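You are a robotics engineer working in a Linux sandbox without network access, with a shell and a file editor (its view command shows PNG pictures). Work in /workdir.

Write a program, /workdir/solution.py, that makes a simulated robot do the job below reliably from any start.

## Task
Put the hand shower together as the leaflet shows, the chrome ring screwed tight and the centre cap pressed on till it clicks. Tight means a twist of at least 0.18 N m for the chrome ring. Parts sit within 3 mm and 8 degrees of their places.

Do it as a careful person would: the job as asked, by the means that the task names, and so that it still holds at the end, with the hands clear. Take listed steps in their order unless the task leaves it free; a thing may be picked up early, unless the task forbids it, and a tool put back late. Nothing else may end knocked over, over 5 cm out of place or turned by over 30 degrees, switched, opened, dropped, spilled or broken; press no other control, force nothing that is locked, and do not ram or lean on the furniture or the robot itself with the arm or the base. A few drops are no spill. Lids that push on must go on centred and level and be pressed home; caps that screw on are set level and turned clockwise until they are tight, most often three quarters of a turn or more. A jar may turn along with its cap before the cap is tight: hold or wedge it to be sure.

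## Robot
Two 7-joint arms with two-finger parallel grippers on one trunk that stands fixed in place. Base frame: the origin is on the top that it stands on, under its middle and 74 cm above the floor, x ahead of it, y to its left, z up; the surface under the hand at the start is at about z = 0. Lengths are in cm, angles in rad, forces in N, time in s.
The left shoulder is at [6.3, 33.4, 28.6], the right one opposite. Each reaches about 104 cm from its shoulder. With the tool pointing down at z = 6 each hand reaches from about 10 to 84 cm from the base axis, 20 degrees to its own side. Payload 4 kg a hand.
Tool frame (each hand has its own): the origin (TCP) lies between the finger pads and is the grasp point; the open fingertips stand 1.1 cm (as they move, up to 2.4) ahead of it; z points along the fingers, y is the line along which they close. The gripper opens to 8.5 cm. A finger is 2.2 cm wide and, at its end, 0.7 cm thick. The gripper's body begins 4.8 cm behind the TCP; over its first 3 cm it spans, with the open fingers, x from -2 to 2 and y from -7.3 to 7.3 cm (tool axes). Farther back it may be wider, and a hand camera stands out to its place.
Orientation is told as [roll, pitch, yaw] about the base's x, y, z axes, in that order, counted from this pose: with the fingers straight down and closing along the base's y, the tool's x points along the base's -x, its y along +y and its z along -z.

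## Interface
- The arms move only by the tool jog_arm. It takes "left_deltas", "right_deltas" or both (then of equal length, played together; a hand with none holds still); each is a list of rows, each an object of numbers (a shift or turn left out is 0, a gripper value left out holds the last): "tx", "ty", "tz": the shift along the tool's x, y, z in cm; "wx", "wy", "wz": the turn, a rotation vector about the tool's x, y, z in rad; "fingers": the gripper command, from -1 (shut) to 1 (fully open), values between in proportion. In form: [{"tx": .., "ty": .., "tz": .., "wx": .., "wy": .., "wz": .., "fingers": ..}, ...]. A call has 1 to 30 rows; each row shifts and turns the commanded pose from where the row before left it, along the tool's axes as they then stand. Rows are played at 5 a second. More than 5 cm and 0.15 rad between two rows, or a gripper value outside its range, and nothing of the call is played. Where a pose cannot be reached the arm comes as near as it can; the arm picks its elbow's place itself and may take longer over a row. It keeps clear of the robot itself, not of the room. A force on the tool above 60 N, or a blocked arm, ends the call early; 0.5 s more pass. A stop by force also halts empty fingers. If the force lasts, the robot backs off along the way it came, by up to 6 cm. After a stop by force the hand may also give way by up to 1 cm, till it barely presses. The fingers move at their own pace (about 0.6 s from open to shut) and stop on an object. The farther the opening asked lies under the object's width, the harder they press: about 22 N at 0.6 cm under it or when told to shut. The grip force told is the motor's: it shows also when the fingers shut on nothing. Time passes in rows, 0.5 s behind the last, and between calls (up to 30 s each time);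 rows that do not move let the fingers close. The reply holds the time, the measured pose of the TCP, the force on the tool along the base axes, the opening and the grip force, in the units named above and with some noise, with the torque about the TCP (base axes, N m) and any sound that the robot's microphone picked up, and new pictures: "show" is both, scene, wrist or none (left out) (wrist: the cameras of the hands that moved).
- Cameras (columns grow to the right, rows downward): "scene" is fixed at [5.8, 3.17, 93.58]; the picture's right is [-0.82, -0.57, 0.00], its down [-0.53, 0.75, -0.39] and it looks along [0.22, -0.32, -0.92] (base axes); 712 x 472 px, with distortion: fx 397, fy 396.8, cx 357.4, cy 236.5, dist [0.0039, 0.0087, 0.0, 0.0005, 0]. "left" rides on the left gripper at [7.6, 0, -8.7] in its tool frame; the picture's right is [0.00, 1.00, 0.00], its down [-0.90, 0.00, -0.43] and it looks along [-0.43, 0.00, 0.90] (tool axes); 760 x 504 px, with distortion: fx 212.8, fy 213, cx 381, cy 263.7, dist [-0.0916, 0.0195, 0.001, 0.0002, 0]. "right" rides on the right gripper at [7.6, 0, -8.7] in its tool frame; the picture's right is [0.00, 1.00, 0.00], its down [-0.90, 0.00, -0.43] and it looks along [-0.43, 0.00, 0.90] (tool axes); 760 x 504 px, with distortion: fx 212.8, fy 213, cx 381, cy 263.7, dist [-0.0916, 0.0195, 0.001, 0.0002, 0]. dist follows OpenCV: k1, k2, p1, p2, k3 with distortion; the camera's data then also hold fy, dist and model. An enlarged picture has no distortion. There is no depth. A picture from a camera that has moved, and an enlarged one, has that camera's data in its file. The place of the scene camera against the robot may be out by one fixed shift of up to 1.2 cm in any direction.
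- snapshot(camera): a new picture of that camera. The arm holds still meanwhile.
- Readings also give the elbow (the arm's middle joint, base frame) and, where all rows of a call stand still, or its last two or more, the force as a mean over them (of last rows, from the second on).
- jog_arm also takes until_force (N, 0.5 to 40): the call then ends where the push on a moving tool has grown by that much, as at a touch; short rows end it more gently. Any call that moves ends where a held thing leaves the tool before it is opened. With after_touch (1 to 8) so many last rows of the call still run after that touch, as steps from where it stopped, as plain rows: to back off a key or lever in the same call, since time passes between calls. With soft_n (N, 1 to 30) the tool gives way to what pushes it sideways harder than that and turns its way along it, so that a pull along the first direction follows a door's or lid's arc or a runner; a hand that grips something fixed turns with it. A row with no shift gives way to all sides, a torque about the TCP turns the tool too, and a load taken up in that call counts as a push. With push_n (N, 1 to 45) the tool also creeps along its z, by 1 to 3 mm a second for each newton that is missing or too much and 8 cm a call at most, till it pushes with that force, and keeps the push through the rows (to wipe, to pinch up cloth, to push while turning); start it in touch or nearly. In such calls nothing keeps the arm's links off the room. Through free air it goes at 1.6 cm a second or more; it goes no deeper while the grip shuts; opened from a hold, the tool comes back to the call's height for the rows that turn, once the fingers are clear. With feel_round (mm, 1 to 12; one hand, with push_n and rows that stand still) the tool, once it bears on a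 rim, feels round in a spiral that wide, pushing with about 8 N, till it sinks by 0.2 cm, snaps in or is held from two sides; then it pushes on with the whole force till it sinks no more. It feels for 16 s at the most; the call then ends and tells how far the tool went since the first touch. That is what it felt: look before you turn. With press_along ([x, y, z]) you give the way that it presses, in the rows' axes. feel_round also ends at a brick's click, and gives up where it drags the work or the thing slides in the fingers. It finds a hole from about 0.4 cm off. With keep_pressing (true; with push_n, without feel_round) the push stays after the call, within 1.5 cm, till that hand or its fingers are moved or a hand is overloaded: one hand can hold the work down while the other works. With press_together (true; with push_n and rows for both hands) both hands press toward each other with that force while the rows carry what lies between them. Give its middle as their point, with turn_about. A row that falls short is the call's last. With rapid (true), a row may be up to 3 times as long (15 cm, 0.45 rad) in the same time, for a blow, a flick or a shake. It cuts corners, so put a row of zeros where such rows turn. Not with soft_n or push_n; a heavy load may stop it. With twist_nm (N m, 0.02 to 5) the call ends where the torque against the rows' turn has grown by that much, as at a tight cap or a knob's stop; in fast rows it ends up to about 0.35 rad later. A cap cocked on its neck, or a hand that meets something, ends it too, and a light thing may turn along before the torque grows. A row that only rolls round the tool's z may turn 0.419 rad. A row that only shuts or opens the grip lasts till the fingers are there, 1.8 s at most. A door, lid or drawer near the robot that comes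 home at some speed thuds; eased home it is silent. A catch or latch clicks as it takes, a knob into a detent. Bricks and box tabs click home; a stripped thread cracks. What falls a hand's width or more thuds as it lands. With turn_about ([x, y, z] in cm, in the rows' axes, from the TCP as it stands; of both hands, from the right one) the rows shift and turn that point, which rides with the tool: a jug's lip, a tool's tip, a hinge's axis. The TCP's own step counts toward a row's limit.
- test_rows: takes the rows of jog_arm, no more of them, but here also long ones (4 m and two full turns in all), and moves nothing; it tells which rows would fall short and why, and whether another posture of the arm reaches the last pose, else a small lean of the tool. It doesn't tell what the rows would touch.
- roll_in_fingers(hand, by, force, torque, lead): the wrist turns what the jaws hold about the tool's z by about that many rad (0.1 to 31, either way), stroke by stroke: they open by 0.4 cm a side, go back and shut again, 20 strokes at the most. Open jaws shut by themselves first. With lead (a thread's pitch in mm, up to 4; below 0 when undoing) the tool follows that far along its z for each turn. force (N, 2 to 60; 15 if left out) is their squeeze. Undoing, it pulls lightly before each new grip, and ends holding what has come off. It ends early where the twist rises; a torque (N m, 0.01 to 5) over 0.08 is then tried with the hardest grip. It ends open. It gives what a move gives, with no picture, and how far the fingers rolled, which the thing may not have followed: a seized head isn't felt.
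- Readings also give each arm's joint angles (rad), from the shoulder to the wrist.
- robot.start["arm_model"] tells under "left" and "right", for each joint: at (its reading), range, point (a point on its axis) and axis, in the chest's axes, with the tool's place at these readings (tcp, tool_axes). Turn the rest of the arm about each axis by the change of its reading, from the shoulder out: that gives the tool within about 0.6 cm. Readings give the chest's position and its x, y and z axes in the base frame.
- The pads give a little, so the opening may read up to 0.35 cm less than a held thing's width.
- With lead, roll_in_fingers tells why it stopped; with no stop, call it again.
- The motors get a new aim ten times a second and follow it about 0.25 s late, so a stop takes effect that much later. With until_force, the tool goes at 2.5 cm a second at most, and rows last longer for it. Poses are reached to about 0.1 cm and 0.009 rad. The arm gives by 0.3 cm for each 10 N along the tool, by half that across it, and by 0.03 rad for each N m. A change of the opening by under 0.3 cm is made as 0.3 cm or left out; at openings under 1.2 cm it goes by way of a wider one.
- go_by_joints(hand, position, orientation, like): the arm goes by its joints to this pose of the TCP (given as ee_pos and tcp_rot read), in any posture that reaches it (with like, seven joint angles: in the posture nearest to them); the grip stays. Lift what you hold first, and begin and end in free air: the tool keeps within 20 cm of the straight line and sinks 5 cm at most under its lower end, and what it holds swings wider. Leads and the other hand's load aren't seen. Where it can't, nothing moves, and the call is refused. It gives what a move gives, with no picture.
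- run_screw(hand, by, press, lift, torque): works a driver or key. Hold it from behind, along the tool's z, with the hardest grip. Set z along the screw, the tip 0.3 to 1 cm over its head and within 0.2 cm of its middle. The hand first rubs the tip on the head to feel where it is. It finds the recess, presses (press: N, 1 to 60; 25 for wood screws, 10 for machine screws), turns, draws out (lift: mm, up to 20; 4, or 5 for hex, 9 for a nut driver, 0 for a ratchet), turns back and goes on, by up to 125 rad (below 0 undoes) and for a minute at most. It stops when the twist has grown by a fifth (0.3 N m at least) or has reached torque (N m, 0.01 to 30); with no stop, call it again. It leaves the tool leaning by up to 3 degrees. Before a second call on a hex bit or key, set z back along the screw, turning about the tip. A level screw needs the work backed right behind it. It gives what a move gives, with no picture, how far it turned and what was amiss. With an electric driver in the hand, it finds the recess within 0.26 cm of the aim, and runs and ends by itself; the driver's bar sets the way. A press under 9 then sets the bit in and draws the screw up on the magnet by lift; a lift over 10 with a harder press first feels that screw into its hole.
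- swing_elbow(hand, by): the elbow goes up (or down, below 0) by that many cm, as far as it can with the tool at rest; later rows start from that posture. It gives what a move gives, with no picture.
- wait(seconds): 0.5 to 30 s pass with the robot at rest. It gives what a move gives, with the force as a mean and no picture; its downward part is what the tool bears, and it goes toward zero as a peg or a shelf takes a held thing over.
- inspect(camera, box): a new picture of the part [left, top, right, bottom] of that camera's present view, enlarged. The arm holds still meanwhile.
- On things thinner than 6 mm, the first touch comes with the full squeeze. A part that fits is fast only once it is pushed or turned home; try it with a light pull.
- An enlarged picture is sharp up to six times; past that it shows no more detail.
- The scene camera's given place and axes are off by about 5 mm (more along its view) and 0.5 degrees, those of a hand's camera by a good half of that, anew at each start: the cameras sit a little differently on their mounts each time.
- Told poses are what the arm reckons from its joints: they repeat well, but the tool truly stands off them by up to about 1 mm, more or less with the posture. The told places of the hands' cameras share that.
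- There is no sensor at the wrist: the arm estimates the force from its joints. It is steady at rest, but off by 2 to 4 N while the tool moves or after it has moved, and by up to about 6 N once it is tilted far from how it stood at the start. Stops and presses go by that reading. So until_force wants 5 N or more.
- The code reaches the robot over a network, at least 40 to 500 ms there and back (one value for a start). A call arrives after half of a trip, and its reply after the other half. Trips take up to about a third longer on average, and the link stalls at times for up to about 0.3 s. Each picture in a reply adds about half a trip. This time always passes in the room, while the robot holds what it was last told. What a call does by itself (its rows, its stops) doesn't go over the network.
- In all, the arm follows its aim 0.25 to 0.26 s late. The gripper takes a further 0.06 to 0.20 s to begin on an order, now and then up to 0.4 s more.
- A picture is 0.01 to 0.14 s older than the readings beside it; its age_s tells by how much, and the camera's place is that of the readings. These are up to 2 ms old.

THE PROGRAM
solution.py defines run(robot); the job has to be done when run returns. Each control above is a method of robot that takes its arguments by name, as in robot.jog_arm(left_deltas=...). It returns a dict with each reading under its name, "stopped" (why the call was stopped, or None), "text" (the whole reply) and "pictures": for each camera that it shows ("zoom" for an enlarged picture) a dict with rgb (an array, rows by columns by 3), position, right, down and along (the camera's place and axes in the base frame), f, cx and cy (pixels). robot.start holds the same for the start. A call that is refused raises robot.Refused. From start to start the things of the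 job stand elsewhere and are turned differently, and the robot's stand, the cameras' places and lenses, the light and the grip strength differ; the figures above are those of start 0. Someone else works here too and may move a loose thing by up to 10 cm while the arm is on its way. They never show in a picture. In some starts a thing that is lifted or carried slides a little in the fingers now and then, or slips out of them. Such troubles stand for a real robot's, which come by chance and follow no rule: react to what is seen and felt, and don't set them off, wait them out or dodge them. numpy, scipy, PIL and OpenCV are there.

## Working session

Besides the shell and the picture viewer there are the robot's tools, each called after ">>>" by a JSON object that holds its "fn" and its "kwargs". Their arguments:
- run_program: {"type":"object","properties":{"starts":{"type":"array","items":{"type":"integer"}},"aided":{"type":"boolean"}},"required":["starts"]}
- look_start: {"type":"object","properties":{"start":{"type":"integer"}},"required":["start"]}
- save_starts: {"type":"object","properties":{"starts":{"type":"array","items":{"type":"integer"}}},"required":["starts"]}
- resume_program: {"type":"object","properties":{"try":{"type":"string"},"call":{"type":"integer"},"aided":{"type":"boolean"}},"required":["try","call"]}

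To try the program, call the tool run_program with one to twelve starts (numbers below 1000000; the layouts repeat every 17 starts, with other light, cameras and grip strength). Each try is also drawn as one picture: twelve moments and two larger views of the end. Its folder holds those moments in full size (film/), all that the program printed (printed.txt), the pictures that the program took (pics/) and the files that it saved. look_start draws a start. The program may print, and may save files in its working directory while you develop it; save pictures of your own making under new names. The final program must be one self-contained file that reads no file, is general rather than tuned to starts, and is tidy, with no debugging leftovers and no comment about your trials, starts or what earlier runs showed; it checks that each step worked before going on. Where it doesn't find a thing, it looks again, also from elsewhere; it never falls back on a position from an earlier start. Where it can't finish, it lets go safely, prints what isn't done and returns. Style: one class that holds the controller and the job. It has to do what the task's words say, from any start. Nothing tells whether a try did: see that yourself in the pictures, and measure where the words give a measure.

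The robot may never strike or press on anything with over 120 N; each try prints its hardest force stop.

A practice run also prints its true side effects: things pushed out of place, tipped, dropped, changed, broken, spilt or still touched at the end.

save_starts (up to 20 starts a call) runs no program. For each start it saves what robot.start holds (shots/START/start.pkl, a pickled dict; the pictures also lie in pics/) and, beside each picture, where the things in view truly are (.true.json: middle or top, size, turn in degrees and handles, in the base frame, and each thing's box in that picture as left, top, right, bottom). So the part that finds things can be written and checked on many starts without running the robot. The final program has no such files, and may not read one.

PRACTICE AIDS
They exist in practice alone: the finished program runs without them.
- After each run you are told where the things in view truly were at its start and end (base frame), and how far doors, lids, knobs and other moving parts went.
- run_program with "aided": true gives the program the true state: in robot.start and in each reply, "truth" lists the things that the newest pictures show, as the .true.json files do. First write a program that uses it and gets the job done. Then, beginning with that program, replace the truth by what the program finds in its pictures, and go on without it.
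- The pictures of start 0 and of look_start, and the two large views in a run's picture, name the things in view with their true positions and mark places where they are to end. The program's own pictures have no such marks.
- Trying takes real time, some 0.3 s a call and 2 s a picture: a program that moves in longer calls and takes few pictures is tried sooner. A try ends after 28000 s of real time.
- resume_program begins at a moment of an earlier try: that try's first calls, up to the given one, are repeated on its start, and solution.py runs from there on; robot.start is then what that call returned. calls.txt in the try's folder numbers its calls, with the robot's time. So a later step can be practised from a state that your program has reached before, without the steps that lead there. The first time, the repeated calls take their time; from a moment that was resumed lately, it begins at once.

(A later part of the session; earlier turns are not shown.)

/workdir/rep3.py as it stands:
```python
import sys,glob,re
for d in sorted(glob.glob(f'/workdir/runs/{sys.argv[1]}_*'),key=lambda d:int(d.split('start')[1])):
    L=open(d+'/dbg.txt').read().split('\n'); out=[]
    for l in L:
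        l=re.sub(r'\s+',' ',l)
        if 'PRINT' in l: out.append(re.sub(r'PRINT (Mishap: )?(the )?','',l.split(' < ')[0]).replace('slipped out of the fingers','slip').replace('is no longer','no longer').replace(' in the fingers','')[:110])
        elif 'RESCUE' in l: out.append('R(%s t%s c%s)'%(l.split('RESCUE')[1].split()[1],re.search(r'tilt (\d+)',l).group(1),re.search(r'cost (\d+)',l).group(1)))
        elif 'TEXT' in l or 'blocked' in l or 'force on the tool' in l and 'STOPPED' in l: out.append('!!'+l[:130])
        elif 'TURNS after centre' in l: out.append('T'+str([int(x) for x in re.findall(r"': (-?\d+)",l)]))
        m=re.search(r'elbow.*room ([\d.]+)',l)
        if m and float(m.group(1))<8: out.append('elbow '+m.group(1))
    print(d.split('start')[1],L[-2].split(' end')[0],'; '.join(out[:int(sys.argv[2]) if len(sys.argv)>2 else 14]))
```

>>> {"fn": "run_program", "kwargs": {"starts": [132,1,2,3,4,5,6,7], "aided": true}}

```text
start 132: the program ran to its end; ended at 1067 s after 657 calls; force stops 0; side effects: none; picture: runs/050_start132/film.png
truly, at the start (base frame, cm): shower handle middle [32.7, 10.8, 3.4], turned -117.0 degrees; seal ring middle [79.7, -10.9, 1.3], turned 180.0 degrees; inlet strainer middle [57.5, -0.5, 0.8], turned 127.0 degrees; diverter disc middle [72.4, 9.5, 0.5], turned -131.0 degrees; pulse wheel middle [81.6, -0.3, 0.5], turned -172.0 degrees; spray chamber middle [56.5, -11.4, 0.7], turned -104.0 degrees; nozzle plate middle [73.0, -11.0, 1.4], turned 180.0 degrees; chrome ring middle [48.8, 5.2, 1.8], turned 110.0 degrees; centre cap middle [21.0, -2.1, 0.6], turned 99.0 degrees
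truly, at the end (base frame, cm): shower handle middle [33.6, 11.8, 3.4], turned -117.0 degrees; seal ring middle [37.3, 19.0, 2.2], turned -21.0 degrees; inlet strainer middle [37.8, 20.2, 3.1], turned 168.0 degrees; diverter disc middle [37.2, 19.0, 3.5], turned -117.0 degrees; pulse wheel middle [37.2, 19.0, 4.5], turned -165.0 degrees; spray chamber middle [37.2, 19.0, 4.7], turned -117.0 degrees; nozzle plate middle [37.2, 19.0, 5.5], turned -109.0 degrees; chrome ring middle [37.2, 19.0, 4.2], turned 115.0 degrees; centre cap middle [37.2, 19.0, 6.5], turned 103.0 degrees

start 1: the program ran to its end; ended at 252 s after 193 calls; force stops 0; side effects: none; picture: runs/050_start1/film.png
truly, at the start (base frame, cm): shower handle middle [44.1, -10.8, 3.4], turned -165.0 degrees; seal ring middle [46.0, 16.0, 1.3], turned -90.0 degrees; inlet strainer middle [55.3, 9.0, 0.8], turned -61.0 degrees; diverter disc middle [26.3, 23.2, 0.5], turned -17.0 degrees; pulse wheel middle [37.8, -1.3, 0.5], turned 162.0 degrees; spray chamber middle [27.7, -25.8, 0.7], turned 46.0 degrees; nozzle plate middle [45.5, 8.4, 1.4], turned -90.0 degrees; chrome ring middle [44.0, -34.0, 1.8], turned -101.0 degrees; centre cap middle [22.1, -7.9, 0.6], turned -167.0 degrees; leaflet middle [67.7, -13.7, 13.3], turned -90.0 degrees
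truly, at the end (base frame, cm): shower handle middle [44.1, -10.8, 3.4], turned -165.0 degrees; seal ring middle [51.9, -8.8, 2.2], turned -92.0 degrees; inlet strainer middle [55.3, 9.0, 0.8], turned -61.0 degrees; diverter disc middle [26.3, 23.2, 0.5], turned -17.0 degrees; pulse wheel middle [37.8, -1.3, 0.5], turned 162.0 degrees; spray chamber middle [27.7, -25.8, 0.7], turned 46.0 degrees; nozzle plate middle [45.5, 8.4, 1.4], turned -90.0 degrees; chrome ring middle [44.0, -34.0, 1.8], turned -101.0 degrees; centre cap middle [22.1, -7.9, 0.6], turned -167.0 degrees; leaflet middle [67.7, -13.7, 13.3], turned -90.0 degrees
Giving up: too many mishaps in one step. Not done: seal ring, inlet strainer, diverter disc, pulse wheel, spra

start 2: the program ran to its end; ended at 900 s after 566 calls; force stops 0; side effects: none; picture: runs/050_start2/film.png
truly, at the start (base frame, cm): shower handle middle [56.1, 15.1, 3.4], turned 100.0 degrees; seal ring middle [76.0, -6.0, 1.3], turned 180.0 degrees; inlet strainer middle [76.1, -13.4, 0.8], turned -19.0 degrees; diverter disc middle [71.5, 15.2, 0.5], turned -107.0 degrees; pulse wheel middle [58.6, -8.4, 0.5], turned 63.0 degrees; spray chamber middle [39.3, 2.5, 0.7], turned 44.0 degrees; nozzle plate middle [68.0, -6.0, 1.4], turned 180.0 degrees; chrome ring middle [19.8, -1.1, 1.8], turned 28.0 degrees; centre cap middle [36.3, 13.5, 0.6], turned -78.0 degrees; leaflet middle [50.1, -27.0, 13.3], turned -170.0 degrees
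truly, at the end (base frame, cm): shower handle middle [52.3, 20.8, 3.4], turned 99.0 degrees; seal ring middle [53.5, 12.8, 2.2], turned 128.0 degrees; diverter disc middle [53.5, 12.8, 3.5], turned 94.0 degrees; pulse wheel middle [53.5, 12.8, 4.5], turned 38.0 degrees; spray chamber middle [53.5, 12.8, 4.7], turned 94.0 degrees; nozzle plate middle [53.5, 12.8, 5.5], turned -86.0 degrees; chrome ring middle [53.5, 12.8, 4.2], turned 13.0 degrees; centre cap middle [53.5, 12.8, 6.5], turned -85.0 degrees; leaflet middle [50.1, -27.0, 13.3], turned -170.0 degrees

start 3: the program ran to its end; ended at 862 s after 530 calls; force stops 0; side effects: none; picture: runs/050_start3/film.png
truly, at the start (base frame, cm): shower handle middle [18.8, -14.8, 3.4], turned 86.0 degrees; seal ring middle [21.2, 15.6, 1.3], turned -45.0 degrees; inlet strainer middle [37.0, 7.3, 0.8], turned -176.0 degrees; diverter disc middle [9.5, 20.7, 0.5], turned -116.0 degrees; pulse wheel middle [34.2, 26.4, 0.5], turned -62.0 degrees; spray chamber middle [46.4, -17.3, 0.7], turned 147.0 degrees; nozzle plate middle [26.9, 9.9, 1.4], turned -45.0 degrees; chrome ring middle [60.0, -28.6, 1.8], turned 90.0 degrees; centre cap middle [39.9, -20.0, 0.6], turned 173.0 degrees; leaflet middle [59.4, 10.5, 13.3], turned -46.0 degrees
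truly, at the end (base frame, cm): shower handle middle [21.4, -2.7, 3.4], turned 146.0 degrees; seal ring middle [28.1, -7.2, 2.2], turned -60.0 degrees; diverter disc middle [28.1, -7.2, 3.5], turned 141.0 degrees; pulse wheel middle [28.1, -7.2, 4.5], turned -65.0 degrees; spray chamber middle [28.1, -7.2, 4.7], turned 154.0 degrees; nozzle plate middle [28.1, -7.2, 5.5], turned -26.0 degrees; chrome ring middle [28.1, -7.2, 4.2], turned 78.0 degrees; centre cap middle [28.1, -7.2, 6.5], turned 169.0 degrees; leaflet middle [59.4, 10.5, 13.3], turned -46.0 degrees

start 4: the program ran to its end; ended at 781 s after 512 calls; force stops 0; side effects: none; picture: runs/050_start4/film.png
truly, at the start (base frame, cm): shower handle middle [19.7, -12.6, 3.4], turned 85.0 degrees; seal ring middle [36.0, 6.0, 1.3], turned -90.0 degrees; inlet strainer middle [25.9, -22.3, 0.8], turned 88.0 degrees; diverter disc middle [23.6, 17.0, 0.5], turned -7.0 degrees; pulse wheel middle [35.4, 14.4, 0.5], turned 147.0 degrees; spray chamber middle [17.8, -52.5, 0.7], turned 71.0 degrees; nozzle plate middle [36.0, -2.0, 1.4], turned -90.0 degrees; chrome ring middle [31.5, -54.7, 1.8], turned -126.0 degrees; centre cap middle [29.1, -36.8, 0.6], turned 161.0 degrees; leaflet middle [56.1, -25.6, 13.3], turned -97.0 degrees
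truly, at the end (base frame, cm): shower handle middle [16.5, -11.7, 3.4], turned -177.0 degrees; seal ring middle [24.5, -11.2, 2.2], turned -85.0 degrees; inlet strainer middle [25.9, -11.2, 3.1], turned 178.0 degrees; diverter disc middle [24.5, -11.2, 3.5], turned -176.0 degrees; pulse wheel middle [24.5, -11.3, 4.5], turned 141.0 degrees; nozzle plate middle [24.5, -11.2, 5.5], turned -177.0 degrees; chrome ring middle [24.5, -11.2, 4.2], turned -76.0 degrees; centre cap middle [24.5, -11.2, 6.5], turned 163.0 degrees; leaflet middle [56.1, -25.6, 13.3], turned -97.0 degrees

start 5: the program ran to its end; ended at 971 s after 641 calls; force stops 0; side effects: none; picture: runs/050_start5/film.png
truly, at the start (base frame, cm): shower handle middle [45.1, -11.6, 3.4], turned -6.0 degrees; seal ring middle [14.0, 6.0, 1.3], turned 0.0 degrees; inlet strainer middle [49.5, 10.1, 0.8], turned 117.0 degrees; diverter disc middle [28.4, -2.7, 0.5], turned 125.0 degrees; pulse wheel middle [40.5, 12.1, 0.5], turned 152.0 degrees; spray chamber middle [58.6, -1.7, 0.7], turned -94.0 degrees; nozzle plate middle [22.3, 6.6, 1.4], turned 2.0 degrees; chrome ring middle [60.8, 12.4, 1.8], turned -104.0 degrees; centre cap middle [61.8, -13.4, 0.6], turned 56.0 degrees; leaflet middle [45.9, 28.9, 13.3], turned 4.0 degrees
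truly, at the end (base frame, cm): shower handle middle [45.1, -11.0, 3.4], turned -7.0 degrees; seal ring middle [37.1, -10.0, 2.2], turned -6.0 degrees; diverter disc middle [37.1, -10.0, 3.5], turned -10.0 degrees; pulse wheel middle [37.1, -10.0, 4.5], turned 167.0 degrees; spray chamber middle [37.1, -10.0, 4.7], turned 172.0 degrees; nozzle plate middle [37.1, -10.0, 5.5], turned -10.0 degrees; chrome ring middle [37.1, -10.0, 4.2], turned -122.0 degrees; centre cap middle [37.1, -10.0, 6.5], turned 64.0 degrees; leaflet middle [45.9, 28.9, 13.3], turned 4.0 degrees

start 6: the program ran to its end; ended at 1754 s after 1068 calls; force stops 0; side effects: none; picture: runs/050_start6/film.png
truly, at the start (base frame, cm): shower handle middle [57.6, -1.2, 3.4], turned -168.0 degrees; seal ring middle [19.4, 10.3, 1.3], turned -2.0 degrees; inlet strainer middle [54.2, -19.3, 0.8], turned 145.0 degrees; diverter disc middle [27.8, -7.9, 0.5], turned 174.0 degrees; pulse wheel middle [43.0, -3.2, 0.5], turned 83.0 degrees; spray chamber middle [68.0, 11.4, 0.7], turned -106.0 degrees; nozzle plate middle [27.0, 11.0, 1.4], turned 0.0 degrees; chrome ring middle [83.4, 2.1, 1.8], turned -40.0 degrees; centre cap middle [38.9, -0.2, 0.6], turned 13.0 degrees; leaflet middle [54.8, 28.6, 13.3], turned -3.0 degrees
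truly, at the end (base frame, cm): shower handle middle [37.4, -9.3, 3.4], turned 141.0 degrees; seal ring middle [43.6, -14.4, 2.2], turned -3.0 degrees; inlet strainer middle [44.6, -15.3, 3.1], turned -163.0 degrees; diverter disc middle [43.6, -14.4, 3.5], turned 137.0 degrees; pulse wheel middle [43.6, -14.4, 4.5], turned -69.0 degrees; spray chamber middle [43.6, -14.4, 4.7], turned -27.0 degrees; nozzle plate middle [43.6, -14.4, 5.5], turned -32.0 degrees; chrome ring middle [43.6, -14.4, 4.2], turned -27.0 degrees; centre cap middle [43.6, -14.4, 6.5], turned 3.0 degrees; leaflet middle [54.8, 28.6, 13.3], turned -3.0 degrees

start 7: the program ran to its end; ended at 849 s after 555 calls; force stops 0; side effects: none; picture: runs/050_start7/film.png
truly, at the start (base frame, cm): shower handle middle [67.2, 2.0, 3.4], turned 31.0 degrees; seal ring middle [29.5, 10.4, 1.3], turned 0.0 degrees; inlet strainer middle [18.8, 15.0, 0.8], turned 133.0 degrees; diverter disc middle [50.3, -4.6, 0.5], turned 96.0 degrees; pulse wheel middle [50.5, 5.2, 0.5], turned -111.0 degrees; spray chamber middle [89.3, 3.0, 0.7], turned -155.0 degrees; nozzle plate middle [37.0, 12.2, 1.4], turned 0.0 degrees; chrome ring middle [47.9, 14.7, 1.8], turned 18.0 degrees; centre cap middle [84.3, -13.7, 0.6], turned 126.0 degrees; leaflet middle [59.9, 30.5, 13.3], turned 1.0 degrees
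truly, at the end (base frame, cm): shower handle middle [44.2, -19.3, 3.4], turned -62.0 degrees; seal ring middle [40.4, -12.2, 2.2], turned 0.0 degrees; inlet strainer middle [39.6, -11.0, 3.1], turned -176.0 degrees; diverter disc middle [40.4, -12.2, 3.5], turned -60.0 degrees; pulse wheel middle [40.3, -12.2, 4.5], turned -99.0 degrees; spray chamber middle [40.3, -12.2, 4.7], turned 120.0 degrees; nozzle plate middle [40.3, -12.2, 5.5], turned -60.0 degrees; chrome ring middle [40.3, -12.2, 4.2], turned 10.0 degrees; centre cap middle [40.3, -12.2, 6.5], turned 98.0 degrees; leaflet middle [59.9, 30.5, 13.3], turned 1.0 degrees
```

```bash
cd /workdir; python rep3.py 050 30 2>&1 | cut -c1-1500; grep -n "CORRUPT" -A45 runs/050_start1/dbg.txt | cut -c1-200 | head -90
```

```text
1 [193 t252] [111 t147] CORRUPT seen_on_seat seal ring [3.87 2.46 0. ]; seal ring is not on its seat. fit:1424; handle has been moved. recover:1213; [152 t201] CORRUPT seen_on_seat seal ring [4.04 0.42 0. ]; handle has been moved. recover:1213; [177 t238] CORRUPT press_seal seal ring [8.03 4.26 0. ]; head is out of reach. handiest:1246; head is out of reach. handiest:1246; [183 t244] CORRUPT seen_on_seat seal ring [2.73 7.06 0. ]; head is out of reach. handiest:1246; head is out of reach. handiest:1246; head is out of reach. handiest:1246; head is out of reach. handiest:1246; head is out of reach. handiest:1246; Giving up: too many mishaps in one step. Not done: seal ring, inlet strainer, diverter disc, pulse wheel, spra
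2 [566 t900] [110 t150] CORRUPT approach_head seal ring [ 2.47 -2.27 0. ]; seal ring has shifted. measure_load:1275; [234 t360] CORRUPT approach_head inlet strainer [9.05 2.12 0. ]; [292 t451] CORRUPT seen_on_seat diverter disc [3.95 6.48 0. ]; diverter disc is not on its seat. fit:1424; [300 t459] CORRUPT seen_on_seat diverter disc [8.03 0.89 0. ]; handle has been moved. recover:1213; T[-5, -16, -5, -5]
3 [530 t862] diverter disc no longer under the fingers. take:1142; [339 t523] CORRUPT screw_ring chrome ring [ 3.62 -0.71 0. ]; [439 t720] CORRUPT press_cap centre cap [-5.44 -3.64 0. ]; centre cap did not click. press_cap:1353; [455 t746] CORRUPT seen_on_seat centre cap [ 3.09 -1.88 0. ]; handle has been moved. recover:1213; [480 t784] CORRUPT press_cap centre cap [-6.23 -3.58 0. ]; centre cap did not click. press_cap:1353; handle has been moved. recover:1213; T[-5, 14, 8, 8]
4 [512 t781] chrome ring no longer under the fingers. take:1142; chrome ring has shifted. measure_load:1275; T[1, 3, 2, 0]
5 [641 t971] pictures of the right camera do not agree. calibrate:964; [143 t181] CORRUPT seen_on_seat seal ring [-2.57 -9.25 0. ]; seal ring is not on its seat. fit:1424; handle has been moved. recover:1213; [358 t568] CORRUPT approach_head pulse wheel [-2.29 -2.51 0. ]; [405 t633] CORRUPT seen_on_seat spray chamber [-5.24 2.17 0. ]; spray chamber is not on its seat. fit:1424; handle has been moved. recover:1213; [432 t665] CORRUPT seen_on_seat spray chamber [8.52 0.07 0. ]; handle has been moved. recover:1213; T[-3, -6, -1, -3]
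6 [1068 t1754] seal ring slip. check_load:1168; [108 t138] CORRUPT seen_on_seat seal ring [-2.94 2.84 0. ]; seal ring slip. check_load:1168; [233 t335] CORRUPT approach_head inlet strainer [5.26 6.89 0. ]; head is out of reach. handiest:1246; [306 t457] CORRUPT seen_on_seat inlet strainer [-7.19 2.06 0. ]; inlet strainer is not on its seat. fit:1424; R(strainer t5 c1); R(strainer t3 c1); R(strainer t2 c1); fingers missed the inlet strainer. grasp:1124; not found: inlet strainer. seek:867; R(strainer t66 c2); R(strainer t90 c2); fingers missed the inlet strainer. grasp:1124; R(strainer t90 c2); R(strainer t90 c2); fingers missed the inlet strainer. grasp:1124; [608 t1038] CORRUPT seen_on_seat inlet strainer [4.38 3.96 0. ]; R(strainer t90 c1); R(strainer t90 c1); fingers missed the inlet strainer. grasp:1124; R(strainer t90 c2); fingers missed the inlet strainer. grasp:1124; R(strainer t90 c2); fingers missed the inlet strainer. grasp:1124; R(strainer t90 c1); pulse wheel no longer where it was seen. sight:1117; T[-4, 15, 12, 7]
7 [555 t849] [270 t416] CORRUPT seen_on_seat spray chamber [7.73 5.23 0. ]; spray chamber is not on its seat. fit:1424; handle has been moved. recover:1213; [296 t450] CORRUPT seen_on_seat spray chamber [ 1.44 -9.81 0. ]; handle has been moved. recover:1213; [337 t509] CORRUPT approach_head nozzle plate [ 5.74 -2.28 0. ]; [387 t578] CORRUPT seen_on_seat chrome ring [2.89 1.57 0. ]; chrome ring is not on its seat. fit:1424; handle has been moved. recover:1213; centre cap no longer under the fingers. take:1142; T[2, 8, 2, 2]
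132 [657 t1067] fingers missed the seal ring. grasp:1124; [109 t150] CORRUPT seen_on_seat seal ring [ 4.6 -1.1 0. ]; R(ring t7 c2); [193 t298] CORRUPT seen_on_seat seal ring [-7.36 1.99 0. ]; seal ring is not on its seat. fit:1424; [222 t340] CORRUPT seen_on_seat seal ring [ 7.03 -0.53 0. ]; handle has been moved. recover:1213; [300 t478] CORRUPT seen_on_seat diverter disc [-4.56 -8.46 0. ]; diverter disc is not on its seat. fit:1424; handle has been moved. recover:1213; chrome ring is not on its seat. fit:1424; handle has been moved. recover:1213; T[0, -3, 0, 8]
68:[111 t147] PRINT CORRUPT seen_on_seat seal ring [3.87 2.46 0.  ]
69-[113 t148]    lies_flat seal ring [0.06] None [55.74 -6.33  2.2   0.27] 
70-[113 t148]   seat seal ring False NOTSEATED true [51.9, -8.8, 2.2] tilt 0 foot 2.0
71-[116 t155]    lower to 5.85 got 5.77 [-0.8, 0.9, 0.9] 
72-[120 t161]    lower to 4.35 got 4.38 [-1.2, -0.9, 1.5] 
73-[123 t163]    lies_flat seal ring [0.05] None [55.74 -6.33  2.2   0.27] 
74-[123 t163]   seat seal ring False NOTSEATED true [51.9, -8.8, 2.2] tilt 0 foot 2.0
75-PRINT Mishap: the seal ring is not on its seat. fit:1424 < insist:1451
76-[123 t163] free_hands {}
77-[127 t168] === fit seal ring
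78-[129 t169]    lies_flat seal ring [0.05] None [55.74 -6.33  2.2   0.27] 
79-[129 t169]   seat seal ring False NOTSEATED true [51.9, -8.8, 2.2] tilt 0 foot 2.0
80-[132 t175]    lower to 5.85 got 5.77 [-1.6, 0.1, 1.3] 
81-[136 t180]    lower to 4.35 got 4.36 [0.1, -0.8, 1.5] 
82-[139 t183]    lies_flat seal ring [0.05] None [55.74 -6.33  2.2   0.27] 
83-[139 t183]   seat seal ring False NOTSEATED true [51.9, -8.8, 2.2] tilt 0 foot 2.0
84-[141 t186]  overlook [49.63 -7.43  5.62  1.04  0.  ] right [45.98 -9.57 29.43  0.52  0.  ]
85-[143 t188]  overlook [52.02 -8.9   2.5 ] right [40.64 -8.88 13.43  1.05  0.  ]
86-[145 t190]  overlook [52.02 -8.9   2.5 ] right [ 52.07 -20.33  13.43   0.52   0.  ]
87-[147 t193]  overlook [52.02 -8.9   2.5 ] right [52.05  2.49 13.43 -0.52  0.  ]
88-[148 t193]   POSE seal ring 1.05 [51.83 -8.8   2.32] [0.   0.01 1.  ] guess [52.02 -8.9   1.3 ] true [51.9, -8.8, 2.2] tilt 0 foot 2.0
89-[149 t199]  overlook [51.83 -8.8   2.32] right [48.15 -6.7  29.43 -0.52  0.  ]
90-PRINT Mishap: the handle has been moved. recover:1213 < bring:1407 < fit:1422 < insist:1451
91-[150 t199] free_hands {}
92-[152 t201] === fit seal ring
93:[152 t201] PRINT CORRUPT seen_on_seat seal ring [4.04 0.42 0.  ]
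94-[154 t205]      straighten right 6.6 -> 0.5 q3 0.44 -> 0.02 dt 2.0 calls 1 [0. 0. 0.]
95-[155 t205]    lies_flat seal ring [0.07] None [55.87 -8.38  2.2   0.28] 
96-[155 t205]   seat seal ring False NOTSEATED true [51.9, -8.8, 2.2] tilt 0 foot 2.0
97-[158 t211]    lower to 5.85 got 5.84 [-0.4, -0.5, 0.5] 
98-[160 t214]    lower to 4.35 got 5.01 [-0.6, -1.5, 2.2] TOUCH
99-[163 t219]  overlook [49.63 -7.43  5.62  1.04  0.  ] right [47.49 -3.78 29.43 -1.05  0.  ]
100-[165 t221]  overlook [52.08 -8.6   2.5 ] right [42.15 -2.93 13.43 -1.57  0.  ]
101-[167 t224]  overlook [52.08 -8.6   2.5 ] right [52.1   2.78 13.43 -0.52  0.  ]
102-[169 t226]  overlook [52.08 -8.6   2.5 ] right [ 46.4  -18.53  13.43  -0.     0.  ]
103-[170 t226]   POSE seal ring 1.00 [51.85 -8.82  2.3 ] [0. 0. 1.] guess [52.08 -8.6   1.3 ] true [51.9, -8.8, 2.2] tilt 0 foot 2.0
104-[171 t232]  overlook [51.85 -8.82  2.3 ] right [47.61 -8.84 29.43  0.    0.  ]
105-PRINT Mishap: the handle has been moved. recover:1213 < bring:1407 < fit:1422 < insist:1451
106-[172 t232] free_hands {}
107-[174 t234] === fit seal ring
108-[176 t238]      straighten right 7.0 -> 0.9 q3 -0.41 -> -0.01 dt 1.8 calls 1 [0. 0. 0.]
109-[177 t238]    lies_flat seal ring [0.73] [51.86 -8.83  2.2   0.24] moved 0.02 err [-0.04 -0.03  0.    0.  ] tilt 0
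110-[177 t238]   seat seal ring True  true [51.9, -8.8, 2.2] tilt 0 foot 2.0
111:[177 t238] PRINT CORRUPT press_seal seal ring [8.03 4.26 0.  ]
112-PRINT Mishap: the head is out of reach. handiest:1246 < over_head:1253 < press_seal:1330 < seated:1326 < fit:1421 < insist:1451
113-[177 t238] free_hands {}
114-[181 t242] === fit seal ring
115-PRINT Mishap: the head is out of reach. handiest:1246 < over_head:1253 < seen_on_seat:1304 < seated:1325 < fit:1421 < insist:1451
116-[181 t242] free_hands {}
117-[183 t244] === fit seal ring
118:[183 t244] PRINT CORRUPT seen_on_seat seal ring [2.73 7.06 0.  ]
119-PRINT Mishap: the head is out of reach. handiest:1246 < over_head:1253 < seen_on_seat:1304 < seated:1325 < fit:1421 < insist:1451
120-[183 t244] free_hands {}
121-[185 t245] === fit seal ring
122-PRINT Mishap: the head is out of reach. handiest:1246 < over_head:1253 < seen_on_seat:1304 < seated:1325 < fit:1421 < insist:1451
123-[185 t245] free_hands {}
124-[187 t247] === fit seal ring
125-PRINT Mishap: the head is out of reach. handiest:1246 < over_head:1253 < seen_on_seat:1304 < seated:1325 < fit:1421 < insist:1451
126-[187 t247] free_hands {}
127-[189 t249] === fit seal ring
128-PRINT Mishap: the head is out of reach. handiest:1246 < over_head:1253 < seen_on_seat:1304 < seated:1325 < fit:1421 < insist:1451
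129-[189 t249] free_hands {}
130-[191 t250] === fit seal ring
131-PRINT Mishap: the head is out of reach. handiest:1246 < over_head:1253 < seen_on_seat:1304 < seated:1325 < fit:1421 < insist:1451
132-PRINT Giving up: too many mishaps in one step. Not done: seal ring, inlet strainer, diverter disc, pulse wheel, spray chamber, nozzle plate, chrome ring, centre cap. insist:1454 < run:1463
133-[191 t250] free_hands {}
134-[193 t252] end; pictures 57
```

```bash
cd /workdir; for f in runs/0[0-4]*_start*/dbg.txt; do case $f in runs/049*) continue;; esac; grep -H -A6 "locate_head handle .* None" $f | grep "None\|found handle" | cut -c1-190; done | head -40; echo; grep -H "handle has been moved" runs/0[0-4]*_start*/{dbg,printed}.txt | cut -c1-150 | head; grep -H "missed the handle\|down to the handle" runs/0[0-4]*_start*/{dbg,printed}.txt | cut -c1-150 | head
```

```text
runs/042_start63/dbg.txt:[136 t248]    locate_head handle [0.72, 0.08] None [31.2   8.91  3.    2.45] 
runs/042_start63/dbg.txt:[192 t373]    locate_head handle [0.78, 0.11] None [31.2   8.91  3.    2.45] 
runs/042_start63/dbg.txt:[272 t533]    locate_head handle [0.78, 0.1] None [31.2   8.91  3.    2.45] 
runs/042_start63/dbg.txt:[324 t640]    locate_head handle [0.84, 0.08] None [31.2   8.91  3.    2.45] 
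runs/042_start63/dbg.txt:[377 t752]    locate_head handle [0.75, 0.09] None [31.2   8.91  3.    2.45] 
runs/042_start63/dbg.txt:[432 t873]    locate_head handle [0.78, 0.09] None [31.2   8.91  3.    2.45] 
runs/042_start63/dbg.txt:[478 t966]    locate_head handle [0.77, 0.11] None [31.2   8.91  3.    2.45] 
runs/042_start63/dbg.txt:[525 t1060]    locate_head handle [0.79, 0.1] None [31.2   8.91  3.    2.45] 
runs/046_start113/dbg.txt:[123 t187]    locate_head handle [0.83, 0.14] None [ 32.   -20.     3.     2.09] 
runs/046_start117/dbg.txt:[218 t261]    locate_head handle [0.83, 0.32] None [49.01 17.61  3.    1.74] 
runs/046_start117/dbg.txt-[227 t274]   found handle [30.65  4.78  3.    2.94] err [-0.01  0.07  0.    1.5 ] tilt 0

runs/044_start104/dbg.txt:PRINT Mishap: the handle has been moved. recover:1201 < bring:1392 < fit:1407 < insist:1436
runs/030_start0/dbg.txt:PRINT Mishap: the fingers missed the handle. take:839 < pick_up:847 < arrange_handle:1016 < insist:1071
runs/033_start8/dbg.txt:PRINT Mishap: the fingers met something on the way down to the handle. take:879 < pick_up:891 < arrange_handle:1060 < insist:1
runs/030_start0/printed.txt:Mishap: the fingers missed the handle.
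runs/033_start8/printed.txt:Mishap: the fingers met something on the way down to the handle.
runs/036_start50/printed.txt:Mishap: the fingers met something on the way down to the handle.
```

```bash
cd /workdir; grep -n "RESCUE\|PRINT\|grasp width\|POSE\|lower to" runs/050_start6/dbg.txt | sed -n '/CORRUPT seen_on_seat inlet/,/TURNS/p' | cut -c1-210 | head -90
```

```text
233:[306 t457] PRINT CORRUPT seen_on_seat inlet strainer [-7.19  2.06  0.  ]
236:PRINT Mishap: the inlet strainer is not on its seat. fit:1424 < insist:1451
246:[325 t480]   POSE inlet strainer 0.72 [67.28  0.53  3.19] [ 0.07  0.05 -1.  ] guess [67.08  0.85  1.65] true [67.3, 0.6, 3.1] tilt 0 foot 2.3
247:[325 t480]   POSE inlet strainer 0.72 [67.29  0.54  3.17] [-0.08 -0.06  0.99] guess [67.08  0.85  1.65] true [67.3, 0.6, 3.1] tilt 0 foot 2.3
248:[325 t480]   POSE inlet strainer 0.72 [67.3   0.54  3.17] [-0.07 -0.06  1.  ] guess [67.08  0.85  1.65] true [67.3, 0.6, 3.1] tilt 0 foot 2.3
260:[343 t523] RESCUE inlet strainer [67.28  0.53  3.19] tilt 5 true [67.3, 0.6, 3.1] tilt 0 foot 2.3 cost 1 right [5.17 0.6  0.  ] w 1.0 end -0.08 [ 48. -12.]
261:[347 t532]    lower to 5.17 got 5.34 [-1.9, 0.5, 2.1] 
262:[348 t534]   grasp width 1.0
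264:[351 t539]    lower to 2.70 got 5.94 [1.2, 2.6, 0.7] TOUCH
270:[364 t554]   POSE inlet strainer 0.37 [ 47.57 -12.93   0.57] [ 0.02  0.04 -1.  ] guess [ 48.09 -13.29   1.65] true [47.8, -12.1, 3.8] tilt 0 foot 3.0
271:[364 t554]   POSE inlet strainer 0.73 [ 47.76 -12.21   3.82] [ 0.04 -0.01  1.  ] guess [ 48.09 -13.29   1.65] true [47.8, -12.1, 3.8] tilt 0 foot 3.0
272:[364 t554]   POSE inlet strainer 0.72 [ 47.76 -12.21   3.83] [-0.05 -0.01 -1.  ] guess [ 48.09 -13.29   1.65] true [47.8, -12.1, 3.8] tilt 0 foot 3.0
279:[377 t582]   POSE inlet strainer 0.52 [38.99 -0.08  0.43] [-0.95  0.27  0.15] guess [37.8  -1.8   1.65] true [47.8, -12.1, 3.8] tilt 0 foot 3.0
280:[377 t582]   POSE inlet strainer 0.52 [38.98 -0.07  0.41] [ 0.95 -0.29 -0.13] guess [37.8  -1.8   1.65] true [47.8, -12.1, 3.8] tilt 0 foot 3.0
281:[377 t582]   POSE inlet strainer 0.52 [38.94 -0.11  0.53] [ 0.45 -0.89 -0.05] guess [37.8  -1.8   1.65] true [47.8, -12.1, 3.8] tilt 0 foot 3.0
286:[386 t604]   POSE inlet strainer 0.59 [29.08 -8.1   0.39] [ 0.01 -0.14  0.99] guess [29.68 -8.05  1.65] true [47.8, -12.1, 3.8] tilt 0 foot 3.0
287:[386 t604]   POSE inlet strainer 0.59 [29.08 -8.13  0.37] [ 0.05 -0.06  1.  ] guess [29.68 -8.05  1.65] true [47.8, -12.1, 3.8] tilt 0 foot 3.0
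288:[386 t604]   POSE inlet strainer 0.59 [29.07 -8.18  0.37] [-0.04 -0.06 -1.  ] guess [29.68 -8.05  1.65] true [47.8, -12.1, 3.8] tilt 0 foot 3.0
294:[395 t626]   POSE inlet strainer 0.92 [ 47.76 -12.19   3.87] [-0.05  0.03 -1.  ] guess [ 50.99 -14.75   1.65] true [47.8, -12.1, 3.8] tilt 0 foot 3.0
298:[395 t626] RESCUE inlet strainer [ 47.76 -12.19   3.87] tilt 3 true [47.8, -12.1, 3.8] tilt 0 foot 3.0 cost 1 right [ 5.99 -0.6  -0.15] w 1.0 end -0.09 [ 48. -12.]
299:[400 t638]    lower to 5.99 got 6.02 [-0.1, 1.3, 0.1] 
300:[401 t640]   grasp width 1.0
302:[404 t645]    lower to 2.91 got 6.09 [0.0, 2.6, 1.1] TOUCH
307:[416 t659]   POSE inlet strainer 0.95 [ 47.   -12.62   3.86] [ 0.03 -0.01  1.  ] guess [ 47.43 -14.18   1.65] true [47.1, -12.5, 3.8] tilt 0 foot 3.0
311:[416 t659] RESCUE inlet strainer [ 47.   -12.62   3.86] tilt 2 true [47.1, -12.5, 3.8] tilt 0 foot 3.0 cost 1 right [5.85 2.8  0.  ] w 1.0 end -0.03 [ 48. -12.]
313:[422 t674]    lower to 5.85 got 5.83 [-0.1, 3.1, -0.1] 
314:[423 t679]   grasp width 1.44
315:PRINT Mishap: the fingers missed the inlet strainer. grasp:1124 < rescue:1194 < recover:1219 < bring:1407 < fit:1422 < insist:1451
325:[440 t704]   POSE inlet strainer 0.63 [ 48.14 -13.27   3.44] [ 0.81 -0.43  0.4 ] guess [ 47.66 -13.12   1.65] true [48.2, -13.2, 3.4] tilt 70 foot 2.5
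326:[440 t704]   POSE inlet strainer 0.64 [ 48.16 -13.27   3.44] [-0.8   0.44 -0.4 ] guess [ 47.66 -13.12   1.65] true [48.2, -13.2, 3.4] tilt 70 foot 2.5
327:[440 t704]   POSE inlet strainer 0.64 [ 48.16 -13.28   3.44] [ 0.82 -0.43  0.38] guess [ 47.66 -13.12   1.65] true [48.2, -13.2, 3.4] tilt 70 foot 2.5
332:[448 t724]   POSE inlet strainer 0.62 [29.13 -7.94  0.46] [-0.04 -0.41  0.91] guess [29.66 -8.12  1.65] true [48.2, -13.2, 3.4] tilt 70 foot 2.5
333:[448 t724]   POSE inlet strainer 0.62 [29.14 -7.93  0.46] [ 0.02  0.4  -0.92] guess [29.66 -8.12  1.65] true [48.2, -13.2, 3.4] tilt 70 foot 2.5
334:[448 t724]   POSE inlet strainer 0.62 [29.12 -7.91  0.47] [ 0.03  0.44 -0.9 ] guess [29.66 -8.12  1.65] true [48.2, -13.2, 3.4] tilt 70 foot 2.5
340:[459 t753]   POSE inlet strainer 0.51 [29.8  13.8   0.42] [ 1.   -0.02 -0.05] guess [28.76 13.81  1.65] true [48.2, -13.2, 3.4] tilt 70 foot 2.5
341:[459 t753]   POSE inlet strainer 0.51 [29.78 13.79  0.42] [-1.    0.05  0.06] guess [28.76 13.81  1.65] true [48.2, -13.2, 3.4] tilt 70 foot 2.5
342:[459 t753]   POSE inlet strainer 0.51 [29.81 13.78  0.38] [-1.    0.    0.02] guess [28.76 13.81  1.65] true [48.2, -13.2, 3.4] tilt 70 foot 2.5
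352:PRINT Mishap: not found: inlet strainer. seek:867 < recover:1204 < bring:1407 < fit:1422 < insist:1451
362:[496 t824]   POSE inlet strainer 0.80 [ 48.19 -13.3    3.47] [-0.82  0.42 -0.39] guess [ 47.84 -13.03   1.65] true [48.2, -13.2, 3.4] tilt 70 foot 2.5
363:[496 t824]   POSE inlet strainer 0.80 [ 48.18 -13.3    3.46] [-0.81  0.4  -0.43] guess [ 47.84 -13.03   1.65] true [48.2, -13.2, 3.4] tilt 70 foot 2.5
364:[496 t824]   POSE inlet strainer 0.81 [ 48.19 -13.29   3.47] [-0.81  0.41 -0.42] guess [ 47.84 -13.03   1.65] true [48.2, -13.2, 3.4] tilt 70 foot 2.5
370:[506 t846]   POSE inlet strainer 0.62 [29.11 -8.21  0.37] [-0.04 -0.09 -1.  ] guess [29.62 -7.91  1.65] true [48.2, -13.2, 3.4] tilt 70 foot 2.5
371:[506 t846]   POSE inlet strainer 0.62 [29.1  -8.19  0.35] [0.04 0.02 1.  ] guess [29.62 -7.91  1.65] true [48.2, -13.2, 3.4] tilt 70 foot 2.5
372:[506 t846]   POSE inlet strainer 0.62 [29.09 -8.23  0.37] [ 0.01 -0.1  -1.  ] guess [29.62 -7.91  1.65] true [48.2, -13.2, 3.4] tilt 70 foot 2.5
379:[517 t875]   POSE inlet strainer 0.85 [ 48.19 -13.3    3.54] [-0.8   0.43 -0.41] guess [ 50.39 -14.19   1.65] true [48.2, -13.2, 3.4] tilt 70 foot 2.5
380:[517 t875] RESCUE inlet strainer [ 48.19 -13.3    3.54] tilt 66 true [48.2, -13.2, 3.4] tilt 70 foot 2.5 cost 2 right [ 5.74 -0.49 -0.3 ] w 1.0 end 0.85 [ 48. -12.]
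383:[525 t895]    lower to 5.74 got 5.70 [-0.7, 1.9, 0.8] 
384:[526 t896]   grasp width 1.0
389:[533 t912]    lower to 2.72 got 6.02 [-0.3, 2.1, 1.2] TOUCH
395:[545 t926]   POSE inlet strainer 1.01 [47.39 -9.25  0.5 ] [-0.6 -0.8 -0.1] guess [47.61 -9.13  1.65] true [47.4, -9.2, 0.5] tilt 90 foot -0.2
396:[545 t926] RESCUE inlet strainer [47.39 -9.25  0.5 ] tilt 90 true [47.4, -9.2, 0.5] tilt 90 foot -0.2 cost 2 left [2.44 0.93 0.9 ] w 1.0 end -0.67 [ 48. -12.]
399:[552 t944]    lower to 2.44 got 4.38 [-0.6, -0.8, 1.6] TOUCH
400:[553 t946]   grasp width 0.48
401:PRINT Mishap: the fingers missed the inlet strainer. grasp:1124 < rescue:1194 < recover:1219 < bring:1407 < fit:1422 < insist:1451
412:[572 t974]   POSE inlet strainer 1.11 [47.36 -9.28  0.5 ] [-0.6  -0.79 -0.07] guess [47.66 -8.93  1.65] true [47.4, -9.2, 0.5] tilt 90 foot -0.2
413:[572 t974] RESCUE inlet strainer [47.36 -9.28  0.5 ] tilt 90 true [47.4, -9.2, 0.5] tilt 90 foot -0.2 cost 2 right [ 2.65  0.92 -0.15] w 1.0 end 1.20 [ 48. -12.]
414:[577 t986]    lower to 2.65 got 2.53 [-0.1, 2.3, 1.5] 
415:[578 t988]   grasp width 1.0
418:[583 t999]    lower to 2.49 got 4.88 [0.5, 2.8, 1.4] TOUCH
424:[597 t1017]   POSE inlet strainer 1.04 [ 48.66 -11.35   0.52] [-0.64 -0.77 -0.02] guess [ 48.87 -11.06   1.65] true [48.7, -11.2, 0.5] tilt 90 foot -0.1
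425:[597 t1017] RESCUE inlet strainer [ 48.66 -11.35   0.52] tilt 90 true [48.7, -11.2, 0.5] tilt 90 foot -0.1 cost 2 left [ 2.75 -2.26 -0.45] w 1.0 end 1.12 [ 36. -16.]
427:[603 t1032]    lower to 2.75 got 4.31 [0.9, 1.4, 0.1] TOUCH
428:[604 t1034]   grasp width 0.32
429:PRINT Mishap: the fingers missed the inlet strainer. grasp:1124 < rescue:1194 < recover:1219 < bring:1407 < fit:1422 < insist:1451
432:[608 t1038] PRINT CORRUPT seen_on_seat inlet strainer [4.38 3.96 0.  ]
440:[621 t1056]   POSE inlet strainer 1.08 [ 48.66 -11.33   0.54] [0.63 0.77 0.04] guess [ 48.98 -11.13   1.65] true [48.7, -11.2, 0.5] tilt 90 foot -0.1
441:[621 t1056] RESCUE inlet strainer [ 48.66 -11.33   0.54] tilt 90 true [48.7, -11.2, 0.5] tilt 90 foot -0.1 cost 1 right [ 2.76  0.88 -0.45] w 1.0 end 1.12 [ 48. -12.]
443:[627 t1071]    lower to 2.76 got 2.78 [-0.1, 2.8, 0.6] 
444:[628 t1072]   grasp width 1.0
448:[634 t1085]    lower to 1.97 got 4.44 [0.0, 3.1, 0.4] TOUCH
456:[651 t1112]   POSE inlet strainer 0.99 [ 47.72 -10.99   0.51] [-0.38 -0.92 -0.03] guess [ 47.82 -10.66   1.65] true [47.7, -10.9, 0.5] tilt 90 foot -0.1
457:[651 t1112] RESCUE inlet strainer [ 47.72 -10.99   0.51] tilt 90 true [47.7, -10.9, 0.5] tilt 90 foot -0.1 cost 1 left [ 2.6  -1.96  0.75] w 1.0 end -0.70 [ 48. -12.]
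459:[656 t1124]    lower to 2.60 got 3.61 [2.9, 2.2, 2.3] TOUCH
460:[657 t1126]   grasp width 0.32
461:PRINT Mishap: the fingers missed the inlet strainer. grasp:1124 < rescue:1194 < recover:1219 < bring:1407 < fit:1422 < insist:1451
472:[677 t1153]   POSE inlet strainer 1.01 [ 47.71 -10.92   0.58] [0.4  0.91 0.06] guess [ 47.88 -10.77   1.65] true [47.7, -10.9, 0.5] tilt 90 foot -0.1
473:[677 t1153] RESCUE inlet strainer [ 47.71 -10.92   0.58] tilt 90 true [47.7, -10.9, 0.5] tilt 90 foot -0.1 cost 2 right [ 2.8  -1.99 -0.45] w 1.0 end 1.12 [ 48. -12.]
475:[685 t1171]    lower to 2.80 got 4.94 [-0.2, 2.1, 2.3] TOUCH
476:[686 t1172]   grasp width 0.4
477:PRINT Mishap: the fingers missed the inlet strainer. grasp:1124 < rescue:1194 < recover:1219 < bring:1407 < fit:1422 < insist:1451
487:[704 t1194]   POSE inlet strainer 0.93 [ 47.72 -10.94   0.48] [0.36 0.93 0.07] guess [ 47.95 -10.81   1.65] true [47.7, -10.9, 0.5] tilt 90 foot -0.1
488:[704 t1194] RESCUE inlet strainer [ 47.72 -10.94   0.48] tilt 90 true [47.7, -10.9, 0.5] tilt 90 foot -0.1 cost 2 right [ 2.6  -1.94  0.75] w 1.0 end -0.70 [ 44. -12.]
492:[712 t1213]    lower to 2.60 got 3.45 [0.6, 1.8, 5.4] TOUCH
493:[713 t1214]   grasp width 0.48
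494:PRINT Mishap: the fingers missed the inlet strainer. grasp:1124 < rescue:1194 < recover:1219 < bring:1407 < fit:1422 < insist:1451
505:[733 t1242]   POSE inlet strainer 1.09 [ 47.68 -10.99   0.49] [0.4  0.92 0.04] guess [ 47.96 -10.71   1.65] true [47.7, -10.9, 0.5] tilt 90 foot -0.1
506:[733 t1242] RESCUE inlet strainer [ 47.68 -10.99   0.49] tilt 90 true [47.7, -10.9, 0.5] tilt 90 foot -0.1 cost 1 right [ 2.65  1.16 -0.15] w 1.0 end 1.20 [ 48. -12.]
508:[739 t1258]    lower to 2.65 got 2.64 [-0.5, 2.0, 0.9] 
509:[740 t1260]   grasp width 0.96
513:[745 t1272]    lower to 2.49 got 4.20 [0.9, 1.1, 0.9] TOUCH
```

```bash
cd /workdir; grep -n -B12 -A14 "locate_head handle .* None" runs/046_start113/dbg.txt | cut -c1-190; grep -h -o "PRINT Mishap: the [a-z ]* is no longer[a-z ]*\|PRINT Mishap: the pictures" runs/04[2-8]_start*/dbg.txt runs/050*/dbg.txt | sort | uniq -c;  grep -h -o "Mishap: the [a-z ]* is no longer[a-z ]*\|Mishap: the pictures" runs/043_start*/printed.txt | sort | uniq -c
```

```text
47-[99 t150]    lower to 2.94 got 2.93 [-0.3, 1.2, -0.7] 
48-[101 t153]   grasp width 2.48
49-[101 t153]  took [-7.53  0.   -0.16  3.14  0.  ] 2.48 [ 30.6  -25.07   2.84   0.12   0.  ] [-0.9, 1.2, 0.7]
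50-[102 t154] set_down left [ 32.   -20.     3.     2.09]
51-[105 t160]      straighten left 7.4 -> 0.5 q3 -0.51 -> 0.00 dt 3.1 calls 2 [0. 0. 0.]
52-[106 t165]    lower to 2.54 got 2.87 [-0.5, 0.5, -0.9] TOUCH
53-[109 t169] === fit seal ring
54-[109 t169] take left seal ring [0.   2.6  2.28 5.76 0.  ]
55-[113 t174]    sight seal ring [0.98, 0.8, 0.98] [36.69 10.51  1.3   0.  ] moved 0.24 err [-0.01  0.01  0.    0.  ] tilt 0
56-[116 t178]    lower to 3.68 got 3.84 [0.1, 1.1, -1.0] 
57-[119 t182]   grasp width 0.56
58-[119 t182]  took [0.01 2.6  2.27 5.76 0.  ] 0.56 [37.99 12.76  3.58 -0.52  0.  ] [0.3, 1.4, -0.6]
59:[123 t187]    locate_head handle [0.83, 0.14] None [ 32.   -20.     3.     2.09] 
60-[123 t187] find ['handle']
61-[125 t194]  overlook [ 32.   -20.     3.     2.09] right [ 38.35 -31.07  26.95   2.09   0.3 ]
62-[131 t201]      straighten right 6.9 -> 1.1 q3 -0.52 -> -0.04 dt 3.0 calls 1 [0. 0. 0.]
63-[131 t201]  overlook (46, 0) right [47.73 -3.63 29.66  2.1   0.  ]
64-[133 t201]    scan handle [0.93] [ 27.84 -12.58   3.     0.  ] moved 0.16 err [  -0.06   -0.02    0.   -119.  ] tilt 0
65-[133 t201]  parking left [33.64 44.67 14.   -1.1   0.  ]
66-[138 t215]  overlook [ 27.84 -12.58   3.     0.  ] right [ 38.87 -19.    26.95   2.62   0.3 ]
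67-[139 t215]   found handle [ 27.84 -12.58   3.     2.1 ] err [-0.06 -0.02  0.    1.5 ] tilt 0
68-[139 t215]  parking right [ 33.64 -44.69  14.    -0.4    0.  ]
69-[144 t228]      straighten right 6.7 -> 0.6 q3 0.75 -> 0.01 dt 3.6 calls 2 [0. 0. 0.]
70-[147 t234]    locate_head handle [0.99] [ 27.89 -12.54   3.     2.1 ] moved 0.07 err [-0.01  0.02  0.    1.5 ] tilt 0
71-[147 t234]    locate_head side hole [0.98] [ 27.25 -11.39   3.     0.  ] moved 0.05 err [ 0.01 -0.01  0.    0.  ] tilt 0
72-[149 t236]    measure_load seal ring [0.76] [ 27.84 -12.42   7.45  -6.82] moved 0.13 err [-0.06 -0.02 -0.05  0.  ] tilt 1
73-[149 t236]  load change [-0.04  0.11  0.03  0.    0.  ]
      1 PRINT Mishap: the centre cap is no longer under the fingers
      2 PRINT Mishap: the chrome ring is no longer under the fingers
      3 PRINT Mishap: the chrome ring is no longer where it was seen
      2 PRINT Mishap: the diverter disc is no longer under the fingers
      1 PRINT Mishap: the inlet strainer is no longer where it was seen
      8 PRINT Mishap: the nozzle plate is no longer where it was seen
      7 PRINT Mishap: the pictures
      1 PRINT Mishap: the pulse wheel is no longer under the fingers
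      1 PRINT Mishap: the pulse wheel is no longer where it was seen
      2 PRINT Mishap: the spray chamber is no longer under the fingers
      1 Mishap: the diverter disc is no longer under the fingers
      1 Mishap: the nozzle plate is no longer where it was seen
      1 Mishap: the spray chamber is no longer under the fingers
```

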